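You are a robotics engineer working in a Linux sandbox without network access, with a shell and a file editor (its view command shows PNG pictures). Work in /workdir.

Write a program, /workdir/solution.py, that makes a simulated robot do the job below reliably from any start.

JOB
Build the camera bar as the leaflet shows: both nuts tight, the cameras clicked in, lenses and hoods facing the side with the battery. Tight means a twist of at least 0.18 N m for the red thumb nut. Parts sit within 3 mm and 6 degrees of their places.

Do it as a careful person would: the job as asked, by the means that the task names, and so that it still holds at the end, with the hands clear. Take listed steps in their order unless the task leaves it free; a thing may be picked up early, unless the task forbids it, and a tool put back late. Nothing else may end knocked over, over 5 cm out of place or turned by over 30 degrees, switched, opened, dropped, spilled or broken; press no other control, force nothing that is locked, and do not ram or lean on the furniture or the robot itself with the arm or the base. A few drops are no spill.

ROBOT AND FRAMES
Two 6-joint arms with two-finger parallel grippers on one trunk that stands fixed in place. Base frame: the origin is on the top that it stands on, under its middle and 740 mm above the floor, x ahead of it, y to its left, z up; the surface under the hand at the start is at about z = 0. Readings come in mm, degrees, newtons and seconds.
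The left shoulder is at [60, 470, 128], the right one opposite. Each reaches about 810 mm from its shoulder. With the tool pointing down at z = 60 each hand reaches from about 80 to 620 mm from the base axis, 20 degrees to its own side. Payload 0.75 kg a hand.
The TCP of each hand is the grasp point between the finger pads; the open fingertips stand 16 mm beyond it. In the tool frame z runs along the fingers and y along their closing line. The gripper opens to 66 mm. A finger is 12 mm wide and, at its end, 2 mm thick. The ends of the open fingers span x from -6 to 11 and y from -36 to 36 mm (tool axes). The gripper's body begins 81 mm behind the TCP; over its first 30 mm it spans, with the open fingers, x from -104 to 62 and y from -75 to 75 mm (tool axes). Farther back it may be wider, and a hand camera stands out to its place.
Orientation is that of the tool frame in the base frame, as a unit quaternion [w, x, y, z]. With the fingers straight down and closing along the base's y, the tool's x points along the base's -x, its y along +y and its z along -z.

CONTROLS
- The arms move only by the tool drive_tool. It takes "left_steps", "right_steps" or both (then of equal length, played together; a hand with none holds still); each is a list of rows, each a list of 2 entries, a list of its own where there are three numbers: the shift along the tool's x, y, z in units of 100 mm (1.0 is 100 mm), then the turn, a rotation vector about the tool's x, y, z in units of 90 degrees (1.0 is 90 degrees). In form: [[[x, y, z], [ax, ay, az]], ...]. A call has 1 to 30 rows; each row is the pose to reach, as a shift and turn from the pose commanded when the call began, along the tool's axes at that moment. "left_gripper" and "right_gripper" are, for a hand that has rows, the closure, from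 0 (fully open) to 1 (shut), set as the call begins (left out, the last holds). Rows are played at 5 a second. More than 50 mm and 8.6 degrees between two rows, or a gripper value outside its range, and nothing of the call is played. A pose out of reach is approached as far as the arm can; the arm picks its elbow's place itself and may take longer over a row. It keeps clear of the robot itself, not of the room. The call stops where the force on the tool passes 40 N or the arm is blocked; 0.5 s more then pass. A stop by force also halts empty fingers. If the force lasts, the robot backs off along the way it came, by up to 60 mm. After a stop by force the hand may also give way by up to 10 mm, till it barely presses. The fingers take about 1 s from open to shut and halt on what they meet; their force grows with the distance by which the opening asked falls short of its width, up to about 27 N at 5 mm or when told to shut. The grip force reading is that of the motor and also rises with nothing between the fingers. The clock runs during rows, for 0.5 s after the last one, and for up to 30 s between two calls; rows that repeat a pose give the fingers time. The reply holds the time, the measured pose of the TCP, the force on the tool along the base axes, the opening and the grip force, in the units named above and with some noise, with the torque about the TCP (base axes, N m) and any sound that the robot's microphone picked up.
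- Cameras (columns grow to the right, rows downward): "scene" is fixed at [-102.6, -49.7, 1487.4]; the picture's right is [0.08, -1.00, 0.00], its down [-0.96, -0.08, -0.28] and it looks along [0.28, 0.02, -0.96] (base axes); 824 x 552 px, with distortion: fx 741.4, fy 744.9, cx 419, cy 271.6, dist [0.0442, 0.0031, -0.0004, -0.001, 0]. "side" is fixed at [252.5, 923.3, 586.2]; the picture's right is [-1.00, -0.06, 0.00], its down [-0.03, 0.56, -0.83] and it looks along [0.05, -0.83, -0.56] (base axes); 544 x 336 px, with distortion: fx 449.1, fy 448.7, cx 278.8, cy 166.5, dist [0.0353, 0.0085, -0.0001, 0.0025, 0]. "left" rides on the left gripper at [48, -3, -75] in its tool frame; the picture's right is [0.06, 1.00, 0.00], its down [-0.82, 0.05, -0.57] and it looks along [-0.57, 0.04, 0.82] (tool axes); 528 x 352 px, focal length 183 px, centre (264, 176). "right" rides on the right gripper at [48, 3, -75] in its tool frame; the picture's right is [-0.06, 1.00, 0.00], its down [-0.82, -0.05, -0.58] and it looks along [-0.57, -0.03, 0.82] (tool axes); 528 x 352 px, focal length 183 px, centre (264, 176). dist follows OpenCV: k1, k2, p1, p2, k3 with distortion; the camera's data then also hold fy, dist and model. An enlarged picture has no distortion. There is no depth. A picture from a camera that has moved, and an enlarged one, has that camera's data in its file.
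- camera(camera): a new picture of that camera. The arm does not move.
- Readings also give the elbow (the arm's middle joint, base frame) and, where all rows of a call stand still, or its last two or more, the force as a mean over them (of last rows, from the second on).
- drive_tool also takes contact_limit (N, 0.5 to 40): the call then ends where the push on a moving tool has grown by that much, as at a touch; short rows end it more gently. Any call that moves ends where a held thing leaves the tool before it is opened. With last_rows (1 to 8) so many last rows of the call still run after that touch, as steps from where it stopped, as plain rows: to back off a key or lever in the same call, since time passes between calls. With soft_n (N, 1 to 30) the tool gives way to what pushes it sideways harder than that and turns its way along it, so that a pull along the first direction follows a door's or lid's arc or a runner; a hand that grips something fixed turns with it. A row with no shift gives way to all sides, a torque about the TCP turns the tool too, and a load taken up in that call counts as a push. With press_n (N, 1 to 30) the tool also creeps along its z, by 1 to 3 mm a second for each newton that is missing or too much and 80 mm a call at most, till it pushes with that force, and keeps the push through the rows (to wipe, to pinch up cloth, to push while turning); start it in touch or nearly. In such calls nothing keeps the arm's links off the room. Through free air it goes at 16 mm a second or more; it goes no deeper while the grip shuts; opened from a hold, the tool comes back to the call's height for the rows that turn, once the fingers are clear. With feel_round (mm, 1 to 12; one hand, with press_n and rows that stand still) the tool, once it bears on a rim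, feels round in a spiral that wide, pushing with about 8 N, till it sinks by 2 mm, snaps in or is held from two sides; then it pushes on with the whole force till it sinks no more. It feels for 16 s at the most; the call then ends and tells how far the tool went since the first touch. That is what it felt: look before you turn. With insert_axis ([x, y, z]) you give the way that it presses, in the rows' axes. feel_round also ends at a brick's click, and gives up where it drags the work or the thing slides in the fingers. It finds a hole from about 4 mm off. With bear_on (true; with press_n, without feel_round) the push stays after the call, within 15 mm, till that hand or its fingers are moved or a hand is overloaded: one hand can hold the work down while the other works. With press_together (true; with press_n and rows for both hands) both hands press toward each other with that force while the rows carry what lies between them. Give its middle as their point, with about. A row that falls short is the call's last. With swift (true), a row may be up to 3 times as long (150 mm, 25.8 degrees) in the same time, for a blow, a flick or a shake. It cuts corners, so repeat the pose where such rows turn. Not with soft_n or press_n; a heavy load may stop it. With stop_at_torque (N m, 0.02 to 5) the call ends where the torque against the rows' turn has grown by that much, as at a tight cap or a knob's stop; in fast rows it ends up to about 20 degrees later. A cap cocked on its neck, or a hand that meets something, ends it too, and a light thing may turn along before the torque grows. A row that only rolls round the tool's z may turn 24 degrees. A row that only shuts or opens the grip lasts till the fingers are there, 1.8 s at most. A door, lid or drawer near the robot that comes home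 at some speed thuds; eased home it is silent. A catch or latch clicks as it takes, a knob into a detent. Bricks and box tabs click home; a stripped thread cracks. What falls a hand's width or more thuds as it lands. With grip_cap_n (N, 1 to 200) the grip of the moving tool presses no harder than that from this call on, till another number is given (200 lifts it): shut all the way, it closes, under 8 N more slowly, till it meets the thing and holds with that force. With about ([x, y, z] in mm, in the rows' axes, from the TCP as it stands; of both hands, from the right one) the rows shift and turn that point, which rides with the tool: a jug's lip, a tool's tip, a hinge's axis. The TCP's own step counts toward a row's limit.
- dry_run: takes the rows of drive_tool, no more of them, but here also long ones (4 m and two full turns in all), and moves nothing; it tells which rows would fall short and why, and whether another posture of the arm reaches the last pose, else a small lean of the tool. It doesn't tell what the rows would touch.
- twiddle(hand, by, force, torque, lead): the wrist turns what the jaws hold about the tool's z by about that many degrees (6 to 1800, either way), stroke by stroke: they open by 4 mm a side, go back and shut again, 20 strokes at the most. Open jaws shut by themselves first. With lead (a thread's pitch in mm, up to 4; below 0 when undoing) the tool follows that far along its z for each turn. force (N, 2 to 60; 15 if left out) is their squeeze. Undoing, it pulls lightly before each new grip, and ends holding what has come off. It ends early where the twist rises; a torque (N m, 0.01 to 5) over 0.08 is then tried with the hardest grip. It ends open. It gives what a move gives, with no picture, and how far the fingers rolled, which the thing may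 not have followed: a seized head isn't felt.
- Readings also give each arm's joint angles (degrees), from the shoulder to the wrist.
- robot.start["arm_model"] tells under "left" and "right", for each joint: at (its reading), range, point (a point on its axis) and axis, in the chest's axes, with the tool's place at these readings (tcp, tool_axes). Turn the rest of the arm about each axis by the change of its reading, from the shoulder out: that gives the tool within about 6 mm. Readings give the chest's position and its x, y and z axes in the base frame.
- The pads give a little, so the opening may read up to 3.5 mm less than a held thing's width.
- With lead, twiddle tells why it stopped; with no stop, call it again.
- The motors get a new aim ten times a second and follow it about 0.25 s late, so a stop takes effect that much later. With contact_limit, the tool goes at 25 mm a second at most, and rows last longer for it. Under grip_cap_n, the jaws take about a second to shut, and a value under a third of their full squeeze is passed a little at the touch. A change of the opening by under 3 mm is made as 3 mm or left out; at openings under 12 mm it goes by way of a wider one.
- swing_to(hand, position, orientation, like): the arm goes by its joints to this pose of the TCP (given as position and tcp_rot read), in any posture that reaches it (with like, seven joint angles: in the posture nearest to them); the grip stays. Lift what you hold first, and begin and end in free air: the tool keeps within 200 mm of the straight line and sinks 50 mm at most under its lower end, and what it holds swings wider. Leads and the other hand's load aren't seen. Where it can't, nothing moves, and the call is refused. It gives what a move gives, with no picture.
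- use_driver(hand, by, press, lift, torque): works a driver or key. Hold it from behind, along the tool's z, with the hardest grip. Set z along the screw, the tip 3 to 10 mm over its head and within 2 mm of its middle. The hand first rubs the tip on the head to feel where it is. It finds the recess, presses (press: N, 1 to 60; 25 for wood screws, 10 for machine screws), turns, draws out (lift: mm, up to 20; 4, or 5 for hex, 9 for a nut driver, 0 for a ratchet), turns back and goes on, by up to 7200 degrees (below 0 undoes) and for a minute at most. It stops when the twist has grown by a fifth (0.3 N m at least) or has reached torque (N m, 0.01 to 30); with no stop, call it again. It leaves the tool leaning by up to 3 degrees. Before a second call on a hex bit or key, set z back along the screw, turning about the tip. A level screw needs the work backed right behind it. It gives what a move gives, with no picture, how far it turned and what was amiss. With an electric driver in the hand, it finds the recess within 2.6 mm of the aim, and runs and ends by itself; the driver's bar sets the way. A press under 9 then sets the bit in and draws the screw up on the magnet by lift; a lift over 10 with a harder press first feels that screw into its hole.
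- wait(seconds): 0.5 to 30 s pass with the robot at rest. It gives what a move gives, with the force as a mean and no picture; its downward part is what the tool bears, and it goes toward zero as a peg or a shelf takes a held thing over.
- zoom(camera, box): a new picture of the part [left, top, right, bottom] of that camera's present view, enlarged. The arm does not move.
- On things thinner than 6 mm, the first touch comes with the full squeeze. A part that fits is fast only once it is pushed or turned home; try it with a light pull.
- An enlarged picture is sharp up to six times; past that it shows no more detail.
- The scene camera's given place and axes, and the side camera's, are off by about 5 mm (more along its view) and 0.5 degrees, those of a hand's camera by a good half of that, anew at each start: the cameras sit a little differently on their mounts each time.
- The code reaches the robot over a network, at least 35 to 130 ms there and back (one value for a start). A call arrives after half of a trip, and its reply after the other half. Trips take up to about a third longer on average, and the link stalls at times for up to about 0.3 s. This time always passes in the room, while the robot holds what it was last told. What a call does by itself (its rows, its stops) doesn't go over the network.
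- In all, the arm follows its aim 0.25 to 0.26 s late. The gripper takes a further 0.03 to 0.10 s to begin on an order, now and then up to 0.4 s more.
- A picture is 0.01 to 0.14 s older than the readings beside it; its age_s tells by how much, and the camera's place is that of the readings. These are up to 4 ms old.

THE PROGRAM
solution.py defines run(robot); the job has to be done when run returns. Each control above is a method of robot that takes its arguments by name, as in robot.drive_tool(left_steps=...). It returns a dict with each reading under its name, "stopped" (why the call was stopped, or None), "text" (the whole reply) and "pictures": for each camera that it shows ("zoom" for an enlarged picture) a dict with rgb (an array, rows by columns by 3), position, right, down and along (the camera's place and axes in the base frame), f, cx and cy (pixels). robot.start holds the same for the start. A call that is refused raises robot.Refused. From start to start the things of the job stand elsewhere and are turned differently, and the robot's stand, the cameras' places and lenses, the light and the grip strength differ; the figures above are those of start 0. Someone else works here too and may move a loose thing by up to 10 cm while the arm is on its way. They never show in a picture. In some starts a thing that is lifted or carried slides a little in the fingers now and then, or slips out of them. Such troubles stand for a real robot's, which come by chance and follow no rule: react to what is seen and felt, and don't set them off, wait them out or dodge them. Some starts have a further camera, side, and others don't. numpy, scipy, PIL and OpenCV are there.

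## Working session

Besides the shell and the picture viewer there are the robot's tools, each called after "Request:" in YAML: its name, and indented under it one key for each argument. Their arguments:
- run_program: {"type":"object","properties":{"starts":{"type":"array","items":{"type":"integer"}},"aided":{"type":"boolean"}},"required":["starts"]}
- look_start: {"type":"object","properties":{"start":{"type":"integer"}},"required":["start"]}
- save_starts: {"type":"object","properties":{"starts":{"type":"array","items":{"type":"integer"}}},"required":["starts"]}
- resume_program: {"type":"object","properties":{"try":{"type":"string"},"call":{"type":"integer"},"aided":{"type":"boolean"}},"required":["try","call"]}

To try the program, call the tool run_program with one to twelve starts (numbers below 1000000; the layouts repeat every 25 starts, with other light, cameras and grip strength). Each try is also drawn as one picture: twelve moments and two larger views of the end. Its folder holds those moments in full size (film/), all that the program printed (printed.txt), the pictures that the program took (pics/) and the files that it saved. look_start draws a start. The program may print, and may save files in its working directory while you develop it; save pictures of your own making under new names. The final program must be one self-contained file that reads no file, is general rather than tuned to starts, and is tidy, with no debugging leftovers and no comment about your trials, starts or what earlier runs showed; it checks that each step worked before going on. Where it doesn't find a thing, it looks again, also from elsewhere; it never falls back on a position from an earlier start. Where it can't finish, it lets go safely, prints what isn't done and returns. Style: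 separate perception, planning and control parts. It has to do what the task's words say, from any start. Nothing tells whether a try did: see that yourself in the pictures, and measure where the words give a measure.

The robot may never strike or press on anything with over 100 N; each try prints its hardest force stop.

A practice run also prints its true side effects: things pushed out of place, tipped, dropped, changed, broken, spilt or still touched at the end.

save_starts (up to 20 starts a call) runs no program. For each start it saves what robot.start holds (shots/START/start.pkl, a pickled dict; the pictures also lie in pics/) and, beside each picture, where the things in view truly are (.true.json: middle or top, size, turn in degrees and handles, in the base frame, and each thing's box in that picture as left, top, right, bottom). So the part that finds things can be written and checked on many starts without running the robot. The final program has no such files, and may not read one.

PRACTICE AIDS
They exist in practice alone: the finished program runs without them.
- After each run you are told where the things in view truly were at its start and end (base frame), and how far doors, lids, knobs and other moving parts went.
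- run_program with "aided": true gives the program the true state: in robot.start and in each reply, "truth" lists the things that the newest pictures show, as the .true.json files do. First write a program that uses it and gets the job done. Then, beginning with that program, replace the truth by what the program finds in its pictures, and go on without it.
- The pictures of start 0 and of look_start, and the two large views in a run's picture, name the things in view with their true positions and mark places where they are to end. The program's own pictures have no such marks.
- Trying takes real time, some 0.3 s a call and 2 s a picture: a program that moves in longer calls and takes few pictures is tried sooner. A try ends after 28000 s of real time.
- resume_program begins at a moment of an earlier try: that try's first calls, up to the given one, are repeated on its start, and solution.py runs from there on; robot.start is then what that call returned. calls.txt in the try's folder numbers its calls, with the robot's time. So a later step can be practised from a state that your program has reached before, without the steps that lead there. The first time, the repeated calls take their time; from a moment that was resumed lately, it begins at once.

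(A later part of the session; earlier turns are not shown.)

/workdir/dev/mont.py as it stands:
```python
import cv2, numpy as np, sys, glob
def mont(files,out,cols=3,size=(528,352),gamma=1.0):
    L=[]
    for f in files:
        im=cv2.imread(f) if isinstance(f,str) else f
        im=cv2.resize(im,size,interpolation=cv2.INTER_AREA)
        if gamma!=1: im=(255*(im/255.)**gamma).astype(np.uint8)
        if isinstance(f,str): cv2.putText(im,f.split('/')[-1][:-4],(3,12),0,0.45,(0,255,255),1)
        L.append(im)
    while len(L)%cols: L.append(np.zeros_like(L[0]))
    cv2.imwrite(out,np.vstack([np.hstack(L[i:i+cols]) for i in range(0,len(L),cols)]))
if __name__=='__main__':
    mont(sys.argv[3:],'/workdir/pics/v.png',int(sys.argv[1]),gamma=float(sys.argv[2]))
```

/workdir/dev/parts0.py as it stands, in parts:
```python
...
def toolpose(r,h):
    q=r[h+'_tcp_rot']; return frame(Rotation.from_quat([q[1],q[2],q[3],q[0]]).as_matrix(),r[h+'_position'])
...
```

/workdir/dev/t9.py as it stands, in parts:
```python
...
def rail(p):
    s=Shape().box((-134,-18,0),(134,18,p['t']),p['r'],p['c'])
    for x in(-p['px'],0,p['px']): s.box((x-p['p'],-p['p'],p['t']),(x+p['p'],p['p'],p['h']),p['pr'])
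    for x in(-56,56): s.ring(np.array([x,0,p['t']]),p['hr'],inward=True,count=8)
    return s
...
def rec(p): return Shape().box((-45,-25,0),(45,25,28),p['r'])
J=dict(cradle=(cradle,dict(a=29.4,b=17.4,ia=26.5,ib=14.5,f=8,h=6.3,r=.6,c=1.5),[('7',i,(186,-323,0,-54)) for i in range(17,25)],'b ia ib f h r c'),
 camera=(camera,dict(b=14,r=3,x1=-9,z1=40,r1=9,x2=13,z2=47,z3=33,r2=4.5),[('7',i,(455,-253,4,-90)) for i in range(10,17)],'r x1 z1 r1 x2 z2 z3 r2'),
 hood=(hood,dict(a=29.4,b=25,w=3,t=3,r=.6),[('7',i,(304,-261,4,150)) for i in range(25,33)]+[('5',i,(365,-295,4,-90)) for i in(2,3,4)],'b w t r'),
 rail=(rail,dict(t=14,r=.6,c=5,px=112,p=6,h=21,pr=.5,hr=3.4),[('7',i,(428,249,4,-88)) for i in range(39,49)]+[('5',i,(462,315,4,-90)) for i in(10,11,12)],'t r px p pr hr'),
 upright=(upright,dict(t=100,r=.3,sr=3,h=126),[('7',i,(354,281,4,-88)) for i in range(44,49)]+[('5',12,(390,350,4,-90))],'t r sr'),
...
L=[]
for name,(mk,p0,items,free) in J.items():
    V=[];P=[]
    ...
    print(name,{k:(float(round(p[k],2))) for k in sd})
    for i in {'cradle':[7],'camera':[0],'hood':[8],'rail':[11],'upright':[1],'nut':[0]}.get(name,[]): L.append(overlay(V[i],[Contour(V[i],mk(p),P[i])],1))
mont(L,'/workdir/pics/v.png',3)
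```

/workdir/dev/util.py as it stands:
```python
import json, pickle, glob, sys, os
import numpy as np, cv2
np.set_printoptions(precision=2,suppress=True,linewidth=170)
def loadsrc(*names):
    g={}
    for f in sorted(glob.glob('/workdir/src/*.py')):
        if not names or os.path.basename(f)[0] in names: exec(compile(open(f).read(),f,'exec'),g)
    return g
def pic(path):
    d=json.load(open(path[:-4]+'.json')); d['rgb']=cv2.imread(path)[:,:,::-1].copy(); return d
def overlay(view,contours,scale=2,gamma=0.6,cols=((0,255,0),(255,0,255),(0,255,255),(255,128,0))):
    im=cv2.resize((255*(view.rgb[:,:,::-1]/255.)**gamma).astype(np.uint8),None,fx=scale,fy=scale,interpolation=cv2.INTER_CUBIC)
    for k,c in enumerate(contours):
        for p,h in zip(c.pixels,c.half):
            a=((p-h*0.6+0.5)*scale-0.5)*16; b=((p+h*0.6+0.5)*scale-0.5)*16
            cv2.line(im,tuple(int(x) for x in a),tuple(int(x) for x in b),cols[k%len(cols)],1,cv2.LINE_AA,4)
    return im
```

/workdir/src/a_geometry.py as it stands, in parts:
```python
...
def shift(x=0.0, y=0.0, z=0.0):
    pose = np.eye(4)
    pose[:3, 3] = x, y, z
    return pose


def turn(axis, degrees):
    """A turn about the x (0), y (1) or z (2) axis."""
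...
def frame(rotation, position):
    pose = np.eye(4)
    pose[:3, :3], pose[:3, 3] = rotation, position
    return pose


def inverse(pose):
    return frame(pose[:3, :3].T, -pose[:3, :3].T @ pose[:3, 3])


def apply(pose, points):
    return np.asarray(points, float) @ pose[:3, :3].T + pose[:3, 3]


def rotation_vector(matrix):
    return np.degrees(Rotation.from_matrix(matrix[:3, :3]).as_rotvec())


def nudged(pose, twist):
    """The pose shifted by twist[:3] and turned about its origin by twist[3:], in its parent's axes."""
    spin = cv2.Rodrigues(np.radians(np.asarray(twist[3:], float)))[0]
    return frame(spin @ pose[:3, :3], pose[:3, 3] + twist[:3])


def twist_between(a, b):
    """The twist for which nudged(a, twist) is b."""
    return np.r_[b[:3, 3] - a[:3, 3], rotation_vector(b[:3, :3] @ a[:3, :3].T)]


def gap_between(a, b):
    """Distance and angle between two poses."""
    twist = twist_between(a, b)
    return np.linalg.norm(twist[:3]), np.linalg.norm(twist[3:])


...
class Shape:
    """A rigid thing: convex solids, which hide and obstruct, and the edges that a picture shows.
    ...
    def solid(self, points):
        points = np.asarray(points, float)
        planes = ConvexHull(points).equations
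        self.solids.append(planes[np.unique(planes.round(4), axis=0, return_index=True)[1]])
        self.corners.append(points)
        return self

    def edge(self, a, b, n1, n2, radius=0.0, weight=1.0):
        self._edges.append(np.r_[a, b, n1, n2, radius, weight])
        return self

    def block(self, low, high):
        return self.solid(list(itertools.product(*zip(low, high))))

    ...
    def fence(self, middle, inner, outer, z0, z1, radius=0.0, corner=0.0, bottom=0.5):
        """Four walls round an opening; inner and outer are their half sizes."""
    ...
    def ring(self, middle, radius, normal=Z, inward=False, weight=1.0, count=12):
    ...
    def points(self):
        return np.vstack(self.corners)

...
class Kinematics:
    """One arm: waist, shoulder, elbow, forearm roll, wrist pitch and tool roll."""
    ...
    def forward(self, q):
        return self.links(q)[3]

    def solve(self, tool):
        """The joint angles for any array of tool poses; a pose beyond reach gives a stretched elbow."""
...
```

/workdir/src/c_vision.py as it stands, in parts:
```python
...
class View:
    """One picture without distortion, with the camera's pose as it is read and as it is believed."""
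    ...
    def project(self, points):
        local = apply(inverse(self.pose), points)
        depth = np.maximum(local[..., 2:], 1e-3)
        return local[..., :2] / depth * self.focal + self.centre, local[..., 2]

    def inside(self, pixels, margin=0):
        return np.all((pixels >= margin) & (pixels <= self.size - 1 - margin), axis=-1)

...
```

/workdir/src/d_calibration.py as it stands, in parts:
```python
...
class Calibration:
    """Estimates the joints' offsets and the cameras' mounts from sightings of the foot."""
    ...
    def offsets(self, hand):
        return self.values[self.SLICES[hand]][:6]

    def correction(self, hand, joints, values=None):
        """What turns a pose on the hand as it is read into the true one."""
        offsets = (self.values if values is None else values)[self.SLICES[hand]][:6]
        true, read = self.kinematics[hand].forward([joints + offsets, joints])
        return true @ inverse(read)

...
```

View /workdir/pics/v.png

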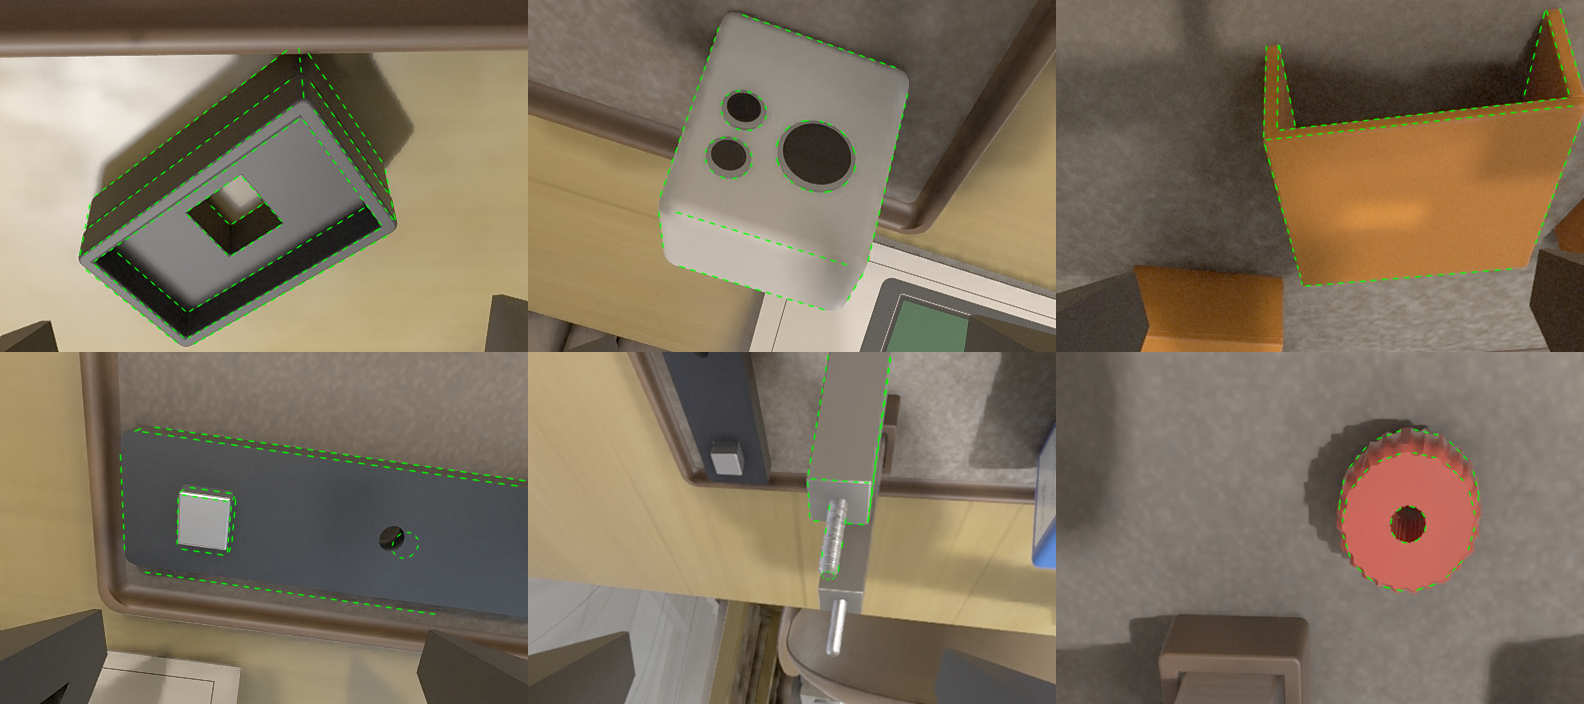

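```bash
cd /workdir/dev; sed -i "s/rail=(rail,dict(t=14,r=.6,c=5,px=112,p=6,h=21,pr=.5,hr=3.4)/rail=(rail,dict(t=12,r=.3,c=4,px=112,p=7,h=21,pr=.5,hr=3.4)/; s/f=8,h=6.3,r=.6,c=1.5/f=10,h=7.4,r=.4,c=2/; s/(-56,56): s.ring/(-p['hx'],p['hx']): s.ring/; s/c=4,px=112/c=4,hx=56,px=112/; s/'t r px p pr hr'/'t px p pr hr h'/; s/'cradle':\[7\],'camera':\[0\],'hood':\[8\],'rail':\[11\],'upright':\[1\],'nut':\[0\]/'cradle':[1],'rail':[0,10,11,12],'nut':[2]/; s/^for name,(mk,p0,items,free) in J.items():/for name,(mk,p0,items,free) in [(k,J[k]) for k in ('cradle','rail','nut')]:/" t9.py; python3 t9.py
```

```text
cradle {'b': 17.36, 'ia': 26.78, 'ib': 14.75, 'f': 11.09, 'h': 7.48, 'r': 0.32, 'c': 2.29}
rail {'t': 11.94, 'px': 109.78, 'p': 6.66, 'pr': -0.38, 'hr': 3.42, 'h': 20.77}
nut {'r2': 11.81, 'z': 6.25, 'h': 3.14, 'hub': 8.0}
```

View /workdir/pics/v.png

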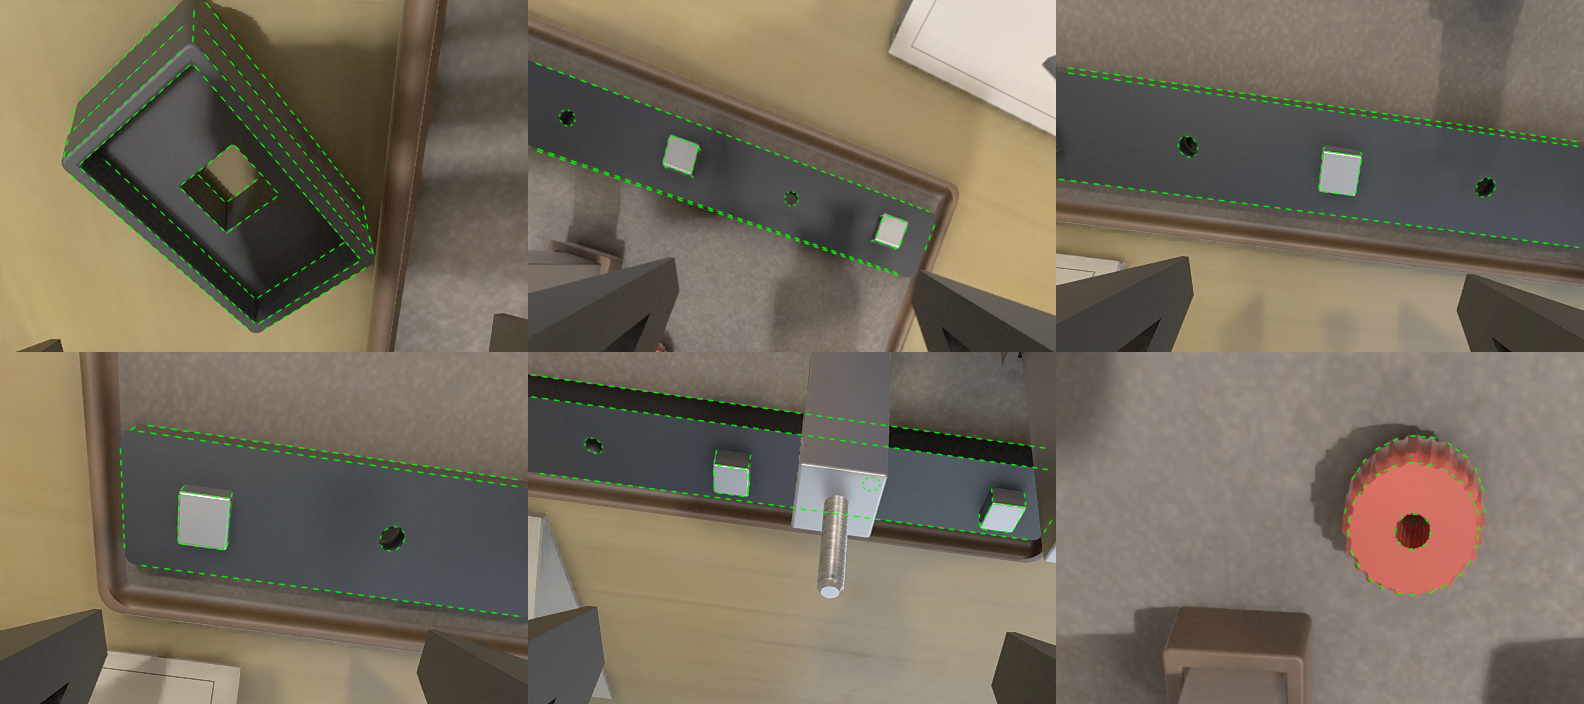

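```bash
cd /workdir
cd dev; cat > t10.py <<'EOF'
from util import *
g=loadsrc(); globals().update(g); exec(open('/workdir/dev/parts0.py').read())
for run in ('006_start0','006_start3','006_start10'):
  log=pickle.load(open(f'/workdir/runs/{run}/log.pkl','rb'))
  for h in HANDS:
    K=KIN[h]; prev=None; D=[]
    for i,(name,kw,d,_,cmd) in enumerate(log):
        if d.get('stopped'): break
        if name=='wait' and h+'_steps' in log[i-1][1]:
            qc=K.solve(cmd[h]); q=K.solve(toolpose(d,h)); q1=K.solve(toolpose(log[i-1][2],h))
            if prev is not None: D.append((qc-prev,qc-q,qc-q1,q))
            prev=qc
    D=np.array(D)
    out=[]
    for j in range(6):
        m=np.abs(D[:,0,j])>3; s=np.sign(D[m,0,j]); 
        A=np.c_[s,np.ones(len(s))]; x=np.linalg.lstsq(A,D[m,1,j],rcond=None)[0]; x1=np.linalg.lstsq(A,D[m,2,j],rcond=None)[0]
        out.append('%.2f(%.2f)%+.2f~%.2f'%(x[0],x1[0],x[1],(A@x-D[m,1,j]).std()))
    print(run,h,' '.join(out))
log=pickle.load(open(f'/workdir/runs/004_start0/log.pkl','rb')); K=KIN['right']
for name,kw,d,_,cmd in log[:33:2]: print(K.solve(cmd['right'])[[0,1,2,4]],(K.solve(cmd['right'])-K.solve(toolpose(d,'right'))))
EOF
python3 t10.py
```

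```text
006_start0 left 0.05(0.08)+0.14~0.12 0.81(0.86)-0.41~0.32 0.15(0.26)+0.02~0.46 0.06(0.08)-0.41~0.16 0.13(0.20)-0.18~0.33 0.13(0.12)+0.21~0.21
006_start0 right -0.03(-0.01)-0.12~0.23 0.93(0.96)-0.32~0.38 0.33(0.39)+0.03~0.36 -0.08(-0.05)+0.31~0.34 0.26(0.28)-0.17~0.23 0.31(0.33)-0.07~0.37
006_start3 left 0.03(0.04)-0.01~0.22 0.94(0.97)+0.09~0.28 0.44(0.49)-0.36~0.37 0.00(-0.00)-0.16~0.41 0.25(0.28)+0.02~0.30 0.16(0.15)+0.06~0.40
006_start3 right 0.09(0.11)-0.22~0.20 0.73(0.77)-0.58~0.45 0.21(0.29)+0.04~0.39 0.08(0.10)+0.59~0.26 0.14(0.18)-0.11~0.27 0.26(0.28)-0.24~0.31
006_start10 left 0.11(0.13)+0.06~0.25 0.76(0.80)-0.09~0.32 0.30(0.38)-0.12~0.46 0.03(0.07)-0.17~0.41 0.23(0.27)-0.14~0.33 0.24(0.26)+0.10~0.40
006_start10 right 0.07(0.08)-0.32~0.23 0.81(0.86)-0.51~0.37 0.24(0.33)-0.01~0.41 0.07(0.09)+0.66~0.27 0.19(0.25)-0.12~0.27 0.26(0.32)-0.37~0.31
[ 42.51  -4.28 110.13  74.16] [ 0.06 -1.43  1.15 -0.14 -0.38  0.09]
[ 42.39  -4.15 109.98  74.17] [ 0.04 -1.03  0.51 -0.14 -0.14  0.19]
[ 42.16  -3.88 109.67  74.21] [-0.04 -0.76  0.19 -0.13 -0.08  0.11]
[ 41.92  -3.61 109.36  74.25] [-0.06 -0.45 -0.14 -0.13 -0.06  0.09]
[ 41.92  -3.61 109.36  74.25] [-0.01 -0.39 -0.15 -0.05 -0.03  0.  ]
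[ 42.16  -3.88 109.67  74.21] [ 0.24 -0.61  0.14 -0.14 -0.02  0.39]
[ 42.39  -4.15 109.98  74.17] [ 0.3  -0.92  0.49 -0.14 -0.06  0.45]
[ 42.63  -4.42 110.28  74.14] [ 0.26 -1.12  0.58 -0.14 -0.11  0.52]
[ 43.01  -4.3  110.15  74.15] [ 0.33 -0.85  0.27 -0.14 -0.07  0.6 ]
[ 43.52  -3.8  109.59  74.22] [ 0.19 -0.35 -0.23 -0.07  0.02  0.32]
[ 43.52  -3.8  109.59  74.22] [-0.05 -0.33 -0.19 -0.16  0.02  0.1 ]
[ 43.01  -4.3  110.15  74.15] [-0.1  -0.82  0.44 -0.15 -0.1   0.06]
[ 42.75  -4.65 110.15  74.51] [-0.11 -0.95  0.14 -0.15  0.32  0.04]
[ 42.75  -4.85 109.58  75.27] [-0.05 -1.05 -0.41 -0.21  0.4   0.12]
[ 42.75  -4.85 109.58  75.27] [ 0.04 -0.88 -0.3  -0.2  -0.04  0.21]
[ 42.75  -4.65 110.15  74.51] [-0.01 -0.76  0.37 -0.14 -0.27  0.14]
[ 46.59 -23.08 140.39  62.69] [-0.24 -0.76  0.95 -0.19 -0.35 -0.04]
```

```bash
cd /workdir; cat > src/b_parts.py <<'EOF'

# ======================================================================================
# GEOMETRY: the parts, with z up as they are built in, x along the rail and -y to the front
# ======================================================================================

def foot_shape():
    shape = Shape().box((-125, -66, 0), (125, 66, 14), radius=1.6, corner=8.4)
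    for x in STUD_X:
        shape.fence((x, RAIL_Y), (10.6, 10.6), (15.3, 15.3), 14, 40, 0.5, 1.7)
    shape.fence((-60, -30), (50.9, 14.9), (53.55, 17.55), 14, 28, 0.1, 1.0)
    return shape.fence((60, -28), (45.9, 25.9), (48.55, 28.55), 14, 24, 0.1, 1.0)


def upright_shape():
    shape = Shape().box((-10, -10, 0), (10, 10, 100), radius=0.3)
    return shape.rod(0, 0, 2.95, 100, 125.3).ring(np.array([0, 0, 126.0]), 2.3, count=8)


def rail_shape():
    shape = Shape().box((-134, -18, 0), (134, 18, 12), corner=4)
    for x in PEG_X:
        shape.box((x - 6.9, -6.9, 12), (x + 6.9, 6.9, 21), radius=0.3)
    for x in STUD_X:
        shape.ring(np.array([x, 0, 12.0]), 3.4, inward=True, count=8).ring(np.array([x, 0, 0.0]), 3.4, -Z, True, count=8)
    return shape


def nut_shape():
    shape = Shape().rod(0, 0, 12.8, 6, 14).rod(0, 0, 7.5, 0, 6, weight=0.5)
    shape.ring(np.array([0, 0, 15.0]), 11.9, weight=0.6).ring(np.array([0, 0, 6.0]), 12.7, -Z, weight=0.6)
    shape.ring(np.array([0, 0, 15.0]), 3.1, inward=True, count=8, weight=2).ring(np.zeros(3), 7.5, -Z, weight=0.5)
    return shape.ring(np.zeros(3), 3.1, -Z, True, count=8, weight=2)


def cradle_shape():
    shape = Shape().outline((-29.4, -17.4, 0), (29.4, 17.4, 20), radius=0.3, corner=2.2)
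    for low, high in (((26.8, -16.8, 0), (28.8, 16.8, 20)), ((-28.8, 14.75, 0), (28.8, 16.8, 20)),
                      ((7.45, -16.8, 0), (28.8, 16.8, 11)), ((-28.8, 7.45, 0), (28.8, 16.8, 11))):
        shape.block(low, high).block(np.multiply(low, (-1, -1, 1)), np.multiply(high, (-1, -1, 1)))
    shape.outline((-26.8, -14.75, 11), (26.8, 14.75, 20), inward=True, sides=0)
    shape.outline((-7.45, -7.45, 0), (7.45, 7.45, 11), inward=True, sides=0, bottom=0)
    for side in (X, -X, Y, -Y):
        along = np.cross(Z, side)
        shape.edge(7.45 * (side - along), 7.45 * (side + along), -side, -Z)
    return shape


def camera_shape(lenses=True):
    shape = Shape().box((-26, -14, 0), (26, 14, 62), radius=4.5, bottom=1.0)
    for x, z, radius in LENSES if lenses else ():
        shape.ring(np.array([x, -14.3, z]), radius - 1.0, -Y, inward=True, weight=1.5)
    return shape


def hood_shape():
    a, b, wall, roof = 29.4, 24.75, 2.5, 24.8
    shape = Shape().box((-a, -b, roof), (a, b, 27), bottom=0, sides=0).block((-a, b - wall, 0), (a, b, roof))
    shape.edge((wall - a, -b, roof), (a - wall, -b, roof), -Y, -Z).edge((-a, b, 0), (a, b, 0), Y, -Z)
    shape.edge((wall - a, b - wall, 0), (a - wall, b - wall, 0), -Y, -Z)
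    for side in (-1, 1):
        outer, inner = side * a, side * (a - wall)
        shape.block((outer, -b, 0), (inner, b, roof))
        shape.edge((outer, -b, 0), (outer, b, 0), side * X, -Z).edge((inner, -b, 0), (inner, b - wall, 0), -side * X, -Z)
        shape.edge((outer, -b, 0), (outer, -b, 27), side * X, -Y).edge((outer, b, 0), (outer, b, 27), side * X, Y)
        shape.edge((inner, -b, 0), (inner, -b, roof), -side * X, -Y)
    return shape


def tray_shape():
    return Shape().fence((0, 0), (134, 139), (139, 144), 0, 12, radius=1.5, corner=6, bottom=0.5)


def finger_shape(opening):
    """Both fingers in the tool's frame, a little larger than they are, for what they hide."""
    shape = Shape()
    outline = [(-6.5, 17.5, -1.2, 3.5), (10, 17.5, -1.2, 3.5), (-22, -25, 2, 23), (22, -25, 2, 23),
               (-32, -50, 4, 29), (31, -48, 4, 29), (-24, -72, 4, 29), (24, -72, 4, 29)]
    for side in (-1, 1):
        shape.solid([(x, side * (opening / 2 + y), z) for x, z, *faces in outline for y in faces])
    return shape


RAIL_Y, STUD_X, PEG_X = 36.0, (-56.0, 56.0), (-110.0, 0.0, 110.0)
LENSES = ((-7.0, 36.0, 10.0), (13.0, 44.0, 5.5), (13.0, 30.0, 5.5))
HALF_TURN = [np.eye(4), turn(2, 180)]
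QUARTER_TURNS = [turn(2, angle) for angle in (0, 90, 180, 270)]
LYING = {"up": np.eye(4), "front": turn(0, 90), "back": turn(0, -90), "over": turn(0, 180),
         "left": turn(1, -90), "right": turn(1, 90)}


class Kind:
    """A kind of part: its looks, the turns that leave it the same, how it can lie and where it is gripped.

    grips lists (closing axis, width, points between the pads); rests names the usual way to lie first.
    """

    def __init__(self, name, shape, colour, count, symmetries, rests, grips=()):
        self.name, self.shape, self.colour, self.count = name, shape, colour, count
        self.symmetries, self.grips = symmetries, grips
        self.low, self.high = shape.points.min(axis=0), shape.points.max(axis=0)
        self.middle = (self.low + self.high) / 2
        self.rests = {name: self._rest(LYING[name]) for name in rests}

    def _rest(self, lying):
        """The part's pose on the level z = 0 with its middle over the origin."""
        edges = self.shape.edges
        lowest = min((apply(lying, edges[:, k:k + 3])[:, 2] - edges[:, 12] * edges[:, 6:9].any(axis=1)).min()
                     for k in (0, 3))
        x, y, _ = apply(lying, self.middle)
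        return shift(-x, -y, -lowest) @ lying

    def resting(self, rest, x, y, z, yaw):
        return shift(x, y, z) @ turn(2, yaw) @ self.rests[rest]

    def rest_of(self, pose):
        """The name of the rest that is nearest to the pose."""
        return max(self.rests, key=lambda name: max(self.rests[name][2, :3] @ (pose @ s)[2, :3] for s in self.symmetries))


FOOT = Kind("foot", foot_shape(), "grey", 1, [np.eye(4)], ["up"])
TRAY = Kind("tray", tray_shape(), "cork", 2, HALF_TURN, ["up"])
UPRIGHT = Kind("upright", upright_shape(), "metal", 2, QUARTER_TURNS, ["up", "front"],
               [(axis, 20.0, [(0, 0, 84), (0, 0, 66)]) for axis in (0, 1)])
RAIL = Kind("rail", rail_shape(), "dark", 1, HALF_TURN, ["up", "front", "over"],
            [(1, 36.0, [(0, 0, 9), (0, 0, 11)])])
NUT = Kind("nut", nut_shape(), "red", 2, [turn(2, angle) for angle in range(0, 360, 30)], ["up", "over", "front"],
           [(1, 25.5, [(0, 0, 12.5), (0, 0, 9)])])
CRADLE = Kind("cradle", cradle_shape(), "dark", 3, HALF_TURN, ["up", "over", "front", "left"],
              [(1, 34.8, [(0, 0, 12), (0, 0, 8)]), (0, 58.8, [(0, 0, 12), (0, 0, 8)])])
CAMERA = Kind("camera", camera_shape(), "white", 3, [np.eye(4)], ["front", "up", "over", "back", "left", "right"],
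              [(0, 52.0, [(0, 0, 46), (0, 0, 31), (0, 0, 16)]), (1, 28.0, [(0, 0, 48), (0, 0, 31), (0, 0, 14)])])
HOOD = Kind("hood", hood_shape(), "orange", 3, [np.eye(4)], ["up", "over", "back", "left", "right", "front"],
            [(0, 58.8, [(0, 4, 17), (0, 4, 11)])])
BATTERY = Kind("battery", Shape().box((-50, -14, 0), (50, 14, 64), radius=4.8), "blue", 1, HALF_TURN,
               ["up", "front", "left"], [(1, 28.0, [(0, 0, 54), (0, 0, 46)])])
RECORDER = Kind("recorder", Shape().box((-45, -25, 0), (45, 25, 28), radius=2.5), "green", 1, HALF_TURN,
                ["up", "front"], [(1, 50.0, [(0, 0, 23), (0, 0, 19)])])
PARTS = [UPRIGHT, RAIL, NUT, CRADLE, CAMERA, HOOD, BATTERY, RECORDER]

# The leaflet's steps in their order: the kind of part and its place in the foot's frame.
STEPS = ([(UPRIGHT, shift(x, RAIL_Y, 14)) for x in STUD_X] + [(RAIL, shift(0, RAIL_Y, 114))]
         + [(NUT, shift(x, RAIL_Y, 126)) for x in STUD_X] + [(CRADLE, shift(x, RAIL_Y, 126)) for x in PEG_X]
         + [(CAMERA, shift(x, RAIL_Y, 137)) for x in PEG_X] + [(HOOD, shift(x, RAIL_Y - 7.6, 174.3)) for x in PEG_X]
         + [(RECORDER, shift(60, -28, 14)), (BATTERY, shift(-60, -30, 14))])

EOF
cat > src/k_arm.py <<'EOF'

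# ======================================================================================
# CONTROL: the robot and its arms
# ======================================================================================

class Link:
    """Calls the robot and keeps its latest readings."""

    def __init__(self, robot):
        self.robot, self.reading = robot, robot.start

    def call(self, control, **arguments):
        reply = getattr(self.robot, control)(**arguments)
        if "left_position" in reply:
            self.reading = reply
        return reply


class Arm:
    """Moves one arm to true poses, allowing for its joints' offsets and for their friction."""

    OPEN = 66.0
    FRICTION = np.array([0.15, 0.85, 0.45, 0.1, 0.25, 0.25])
    STILL = np.array([0.015, 0.03, 0.03, 0.06, 0.06, 0.1])

    def __init__(self, hand, link, calibration):
        self.hand, self.link, self.calibration = hand, link, calibration
        self.kinematics = calibration.kinematics[hand]
        self.mount = inverse(self.read_pose) @ View(link.reading["pictures"][hand]).read
        self.aim = self.read_pose
        self.lag = np.array([-self.FRICTION, self.FRICTION])

    def value(self, name):
        return self.link.reading[f"{self.hand}_{name}"]

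    @property
    def read_pose(self):
        return frame(Rotation.from_quat(np.roll(self.value("tcp_rot"), -1)).as_matrix(), self.value("position"))

    @property
    def read_joints(self):
        rounded, fine = self.kinematics.joints(self.link.reading), self.kinematics.solve(self.read_pose)
        return fine if np.abs(fine - rounded).max() < 1.0 else rounded

    @property
    def joints(self):
        return self.read_joints + self.calibration.offsets(self.hand)

    @property
    def pose(self):
        return self.calibration.correction(self.hand, self.read_joints) @ self.read_pose

    @property
    def force(self):
        return np.array(self.value("wrist_force"))

    def play(self, poses, opening=None, **options):
        """Commands these poses, as they would be read, one to a row; tells why it stopped, if it did."""
        if opening is not None:
            options[self.hand + "_gripper"] = float(np.clip(1 - opening / self.OPEN, 0, 1))
        for first in range(0, len(poses), 24):
            batch = poses[first:first + 24]
            steps = [inverse(self.aim) @ pose for pose in batch]
            rows = [[(step[:3, 3] / 100).tolist(), (rotation_vector(step) / 90).tolist()] for step in steps]
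            reply = self.link.call("drive_tool", **{self.hand + "_steps": rows}, **options)
            self.aim = self.read_pose if reply["stopped"] else batch[-1]
            if reply["stopped"]:
                return reply["stopped"]
        return None

    def rows(self, aims, pace, rest=1):
        """Poses through the aims for the joints, at most pace mm apart, with a gentle start and end."""
        aims = np.vstack([self.kinematics.solve(self.aim), aims])
        fine = np.vstack([np.linspace(a, b, 20, endpoint=False) for a, b in zip(aims, aims[1:])] + [aims[-1:]])
        poses = self.kinematics.forward(fine)
        shifts = np.linalg.norm(np.diff(poses[:, :3, 3], axis=0), axis=1)
        turns = Rotation.from_matrix(poses[1:, :3, :3] @ poses[:-1, :3, :3].transpose(0, 2, 1)).magnitude()
        length = np.r_[0, np.cumsum(np.maximum(shifts / pace, np.degrees(turns) / min(7.5, pace / 4)) + 1e-9)]
        count = int(np.ceil(length[-1]))
        strides = np.minimum(1, 0.4 * np.minimum(np.arange(count + 2) + 1, np.arange(count + 2)[::-1] + 1))
        marks = np.cumsum(strides) / strides.sum() * length[-1] if count > 1 else length[-1:]
        joints = np.column_stack([np.interp(marks, length, column) for column in fine.T])
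        return list(self.kinematics.forward(joints[list(range(len(joints))) + [-1] * rest]))

    def follow(self, path, pace=36.0, opening=None, **options):
        """Goes through true joint angles, with each joint's aim set ahead by its friction."""
        path = np.vstack([self.joints, path]) - self.calibration.offsets(self.hand)
        before, aims = path[0], [self.kinematics.solve(self.aim)]
        for a, b in zip(path, path[1:]):
            lag = np.where(b > a, self.lag[1], self.lag[0])
            moving = np.abs(b - a) > self.STILL
            aims += [np.where(moving, a + lag, aims[-1]), np.where(moving, b + lag, aims[-1])]
        stopped = self.play(self.rows(aims[1:], pace, rest=2), opening, **options)
        if not stopped:
            self.learn_lag(before if len(path) == 2 else path[-2], path[-1])
        return stopped

    def learn_lag(self, before, goal):
        """Notes how far behind its aim each joint has come to rest after its last move."""
        joints = self.read_joints
        lag = self.kinematics.solve(self.aim) - joints
        for k in np.flatnonzero(np.abs(goal - before) > self.STILL):
            way = int(goal[k] > before[k])
            change = np.clip(lag[k] - self.lag[way, k], -1.0, 1.0)
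            self.lag[way, k] += 0.8 * change
            if abs(goal[k] - before[k]) > 5:
                self.lag[1 - way, k] = self.lag[way, k] + (2 - 4 * way) * self.FRICTION[k]

    def line(self, target, pace=12.0, **options):
        """Goes straight to a true pose."""
        start = self.pose
        twist = twist_between(start, target)
        count = int(max(np.linalg.norm(twist[:3]) / 15, np.linalg.norm(twist[3:]) / 5)) + 1
        poses = np.array([nudged(start, twist * (k + 1) / count) for k in range(count)])
        return self.follow(self.kinematics.solve(poses), pace, **options)

    def settle(self, target, point=(0.0, 0.0, 0.0), across=0.35, along=1.0, axis=Z, tries=7):
        """Corrects the hand till its point is at the target's, within these limits across and along the axis."""
        for _ in range(tries):
            miss = apply(target, point) - apply(self.pose, point)
            if (abs(miss @ axis) < along and np.linalg.norm(np.cross(miss, axis)) < across
                    and gap_between(target, self.pose)[1] < across + 0.1):
                return True
            if self.line(target):
                break
        return False

    def grip(self, opening, force=200.0):
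        """Opens or shuts the fingers where they are, and tells their opening."""
        self.play([self.aim] * 4, opening, grip_cap_n=force)
        return self.value("width")

    def swing(self, joints):
        """Goes by the joints to true joint angles; the aim is exactly known afterwards."""
        pose = self.kinematics.forward(joints - self.calibration.offsets(self.hand))
        quaternion = np.roll(Rotation.from_matrix(pose[:3, :3]).as_quat(), 1)
        reply = self.link.call("swing_to", hand=self.hand, position=pose[:3, 3].tolist(), orientation=quaternion.tolist())
        self.aim = self.read_pose if reply["stopped"] else pose
        return reply["stopped"]

EOF
cat > dev/build.sh <<'EOF'
#!/bin/bash
cd /workdir; cat src/*.py "$@" > solution.py; python3 -m py_compile solution.py && wc -l solution.py
EOF
chmod +x dev/build.sh
cat > dev/e5.py <<'EOF'
import pickle
def dn(p,yaw=0,tilt=0): return shift(*p)@turn(2,yaw)@turn(1,180-tilt)
def run(robot):
    np.set_printoptions(precision=2,suppress=True,linewidth=170)
    link=Link(robot); cal=Calibration({h:Kinematics(h,robot.start) for h in HANDS}); arms={h:Arm(h,link,cal) for h in HANDS}
    f=open('out.txt','w')
    for h,s in(('left',1),('right',-1)):
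        a=arms[h]; a.swing(a.joints); print(a.follow([[-8*s,-5,35,0,30,0]]),a.joints,file=f)
    v=View(link.call('camera',camera='scene')['pictures']['scene'])
    P=np.stack(np.meshgrid(np.arange(-50,740,20),np.arange(-660,640,20),[0]),-1).reshape(-1,3); px,d=v.project(P); px=px[v.inside(px)]
    zoom=np.clip(np.median(d)/v.focal[0]/0.7,1.5,4); size=v.size/zoom; lo,hi=px.min(0),px.max(0)
    n=np.ceil((hi-lo-size)/(size-130/0.7/zoom)).astype(int)+1
    for u in np.linspace(lo[0],hi[0]-size[0],n[0]):
        for w in np.linspace(lo[1],hi[1]-size[1],n[1]):
            if (np.abs(px-[u,w]-size/2)<size*0.4).all(1).any(): link.call('zoom',camera='scene',box=[int(u),int(w),int(u+size[0]),int(w+size[1])])
    if robot.start['left_position'][0]==324.4:
        a=arms['right']; rng=np.random.default_rng(0)
        for p in ([300,-250,150],[300,-30,180],[200,-200,80],[280,-20,160]):
            T=dn(p,rng.uniform(-60,90),10); a.follow([a.kinematics.solve(shift(0,0,40)@T)])
            for k in range(6):
                T2=shift(*rng.uniform(-3,3,2),-5*k+20)@T; out=[]
                for it in range(5):
                    a.line(T2); out.append(twist_between(T2,a.pose))
                print(' '.join('%.2f/%.1f/%.2f'%(np.hypot(*o[:2]),o[2],np.linalg.norm(o[3:])) for o in out),file=f)
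            print(a.lag,file=f); a.line(shift(0,0,50)@T)
    f.close()
EOF
dev/build.sh dev/e5.py
```

```text
833 solution.py
```

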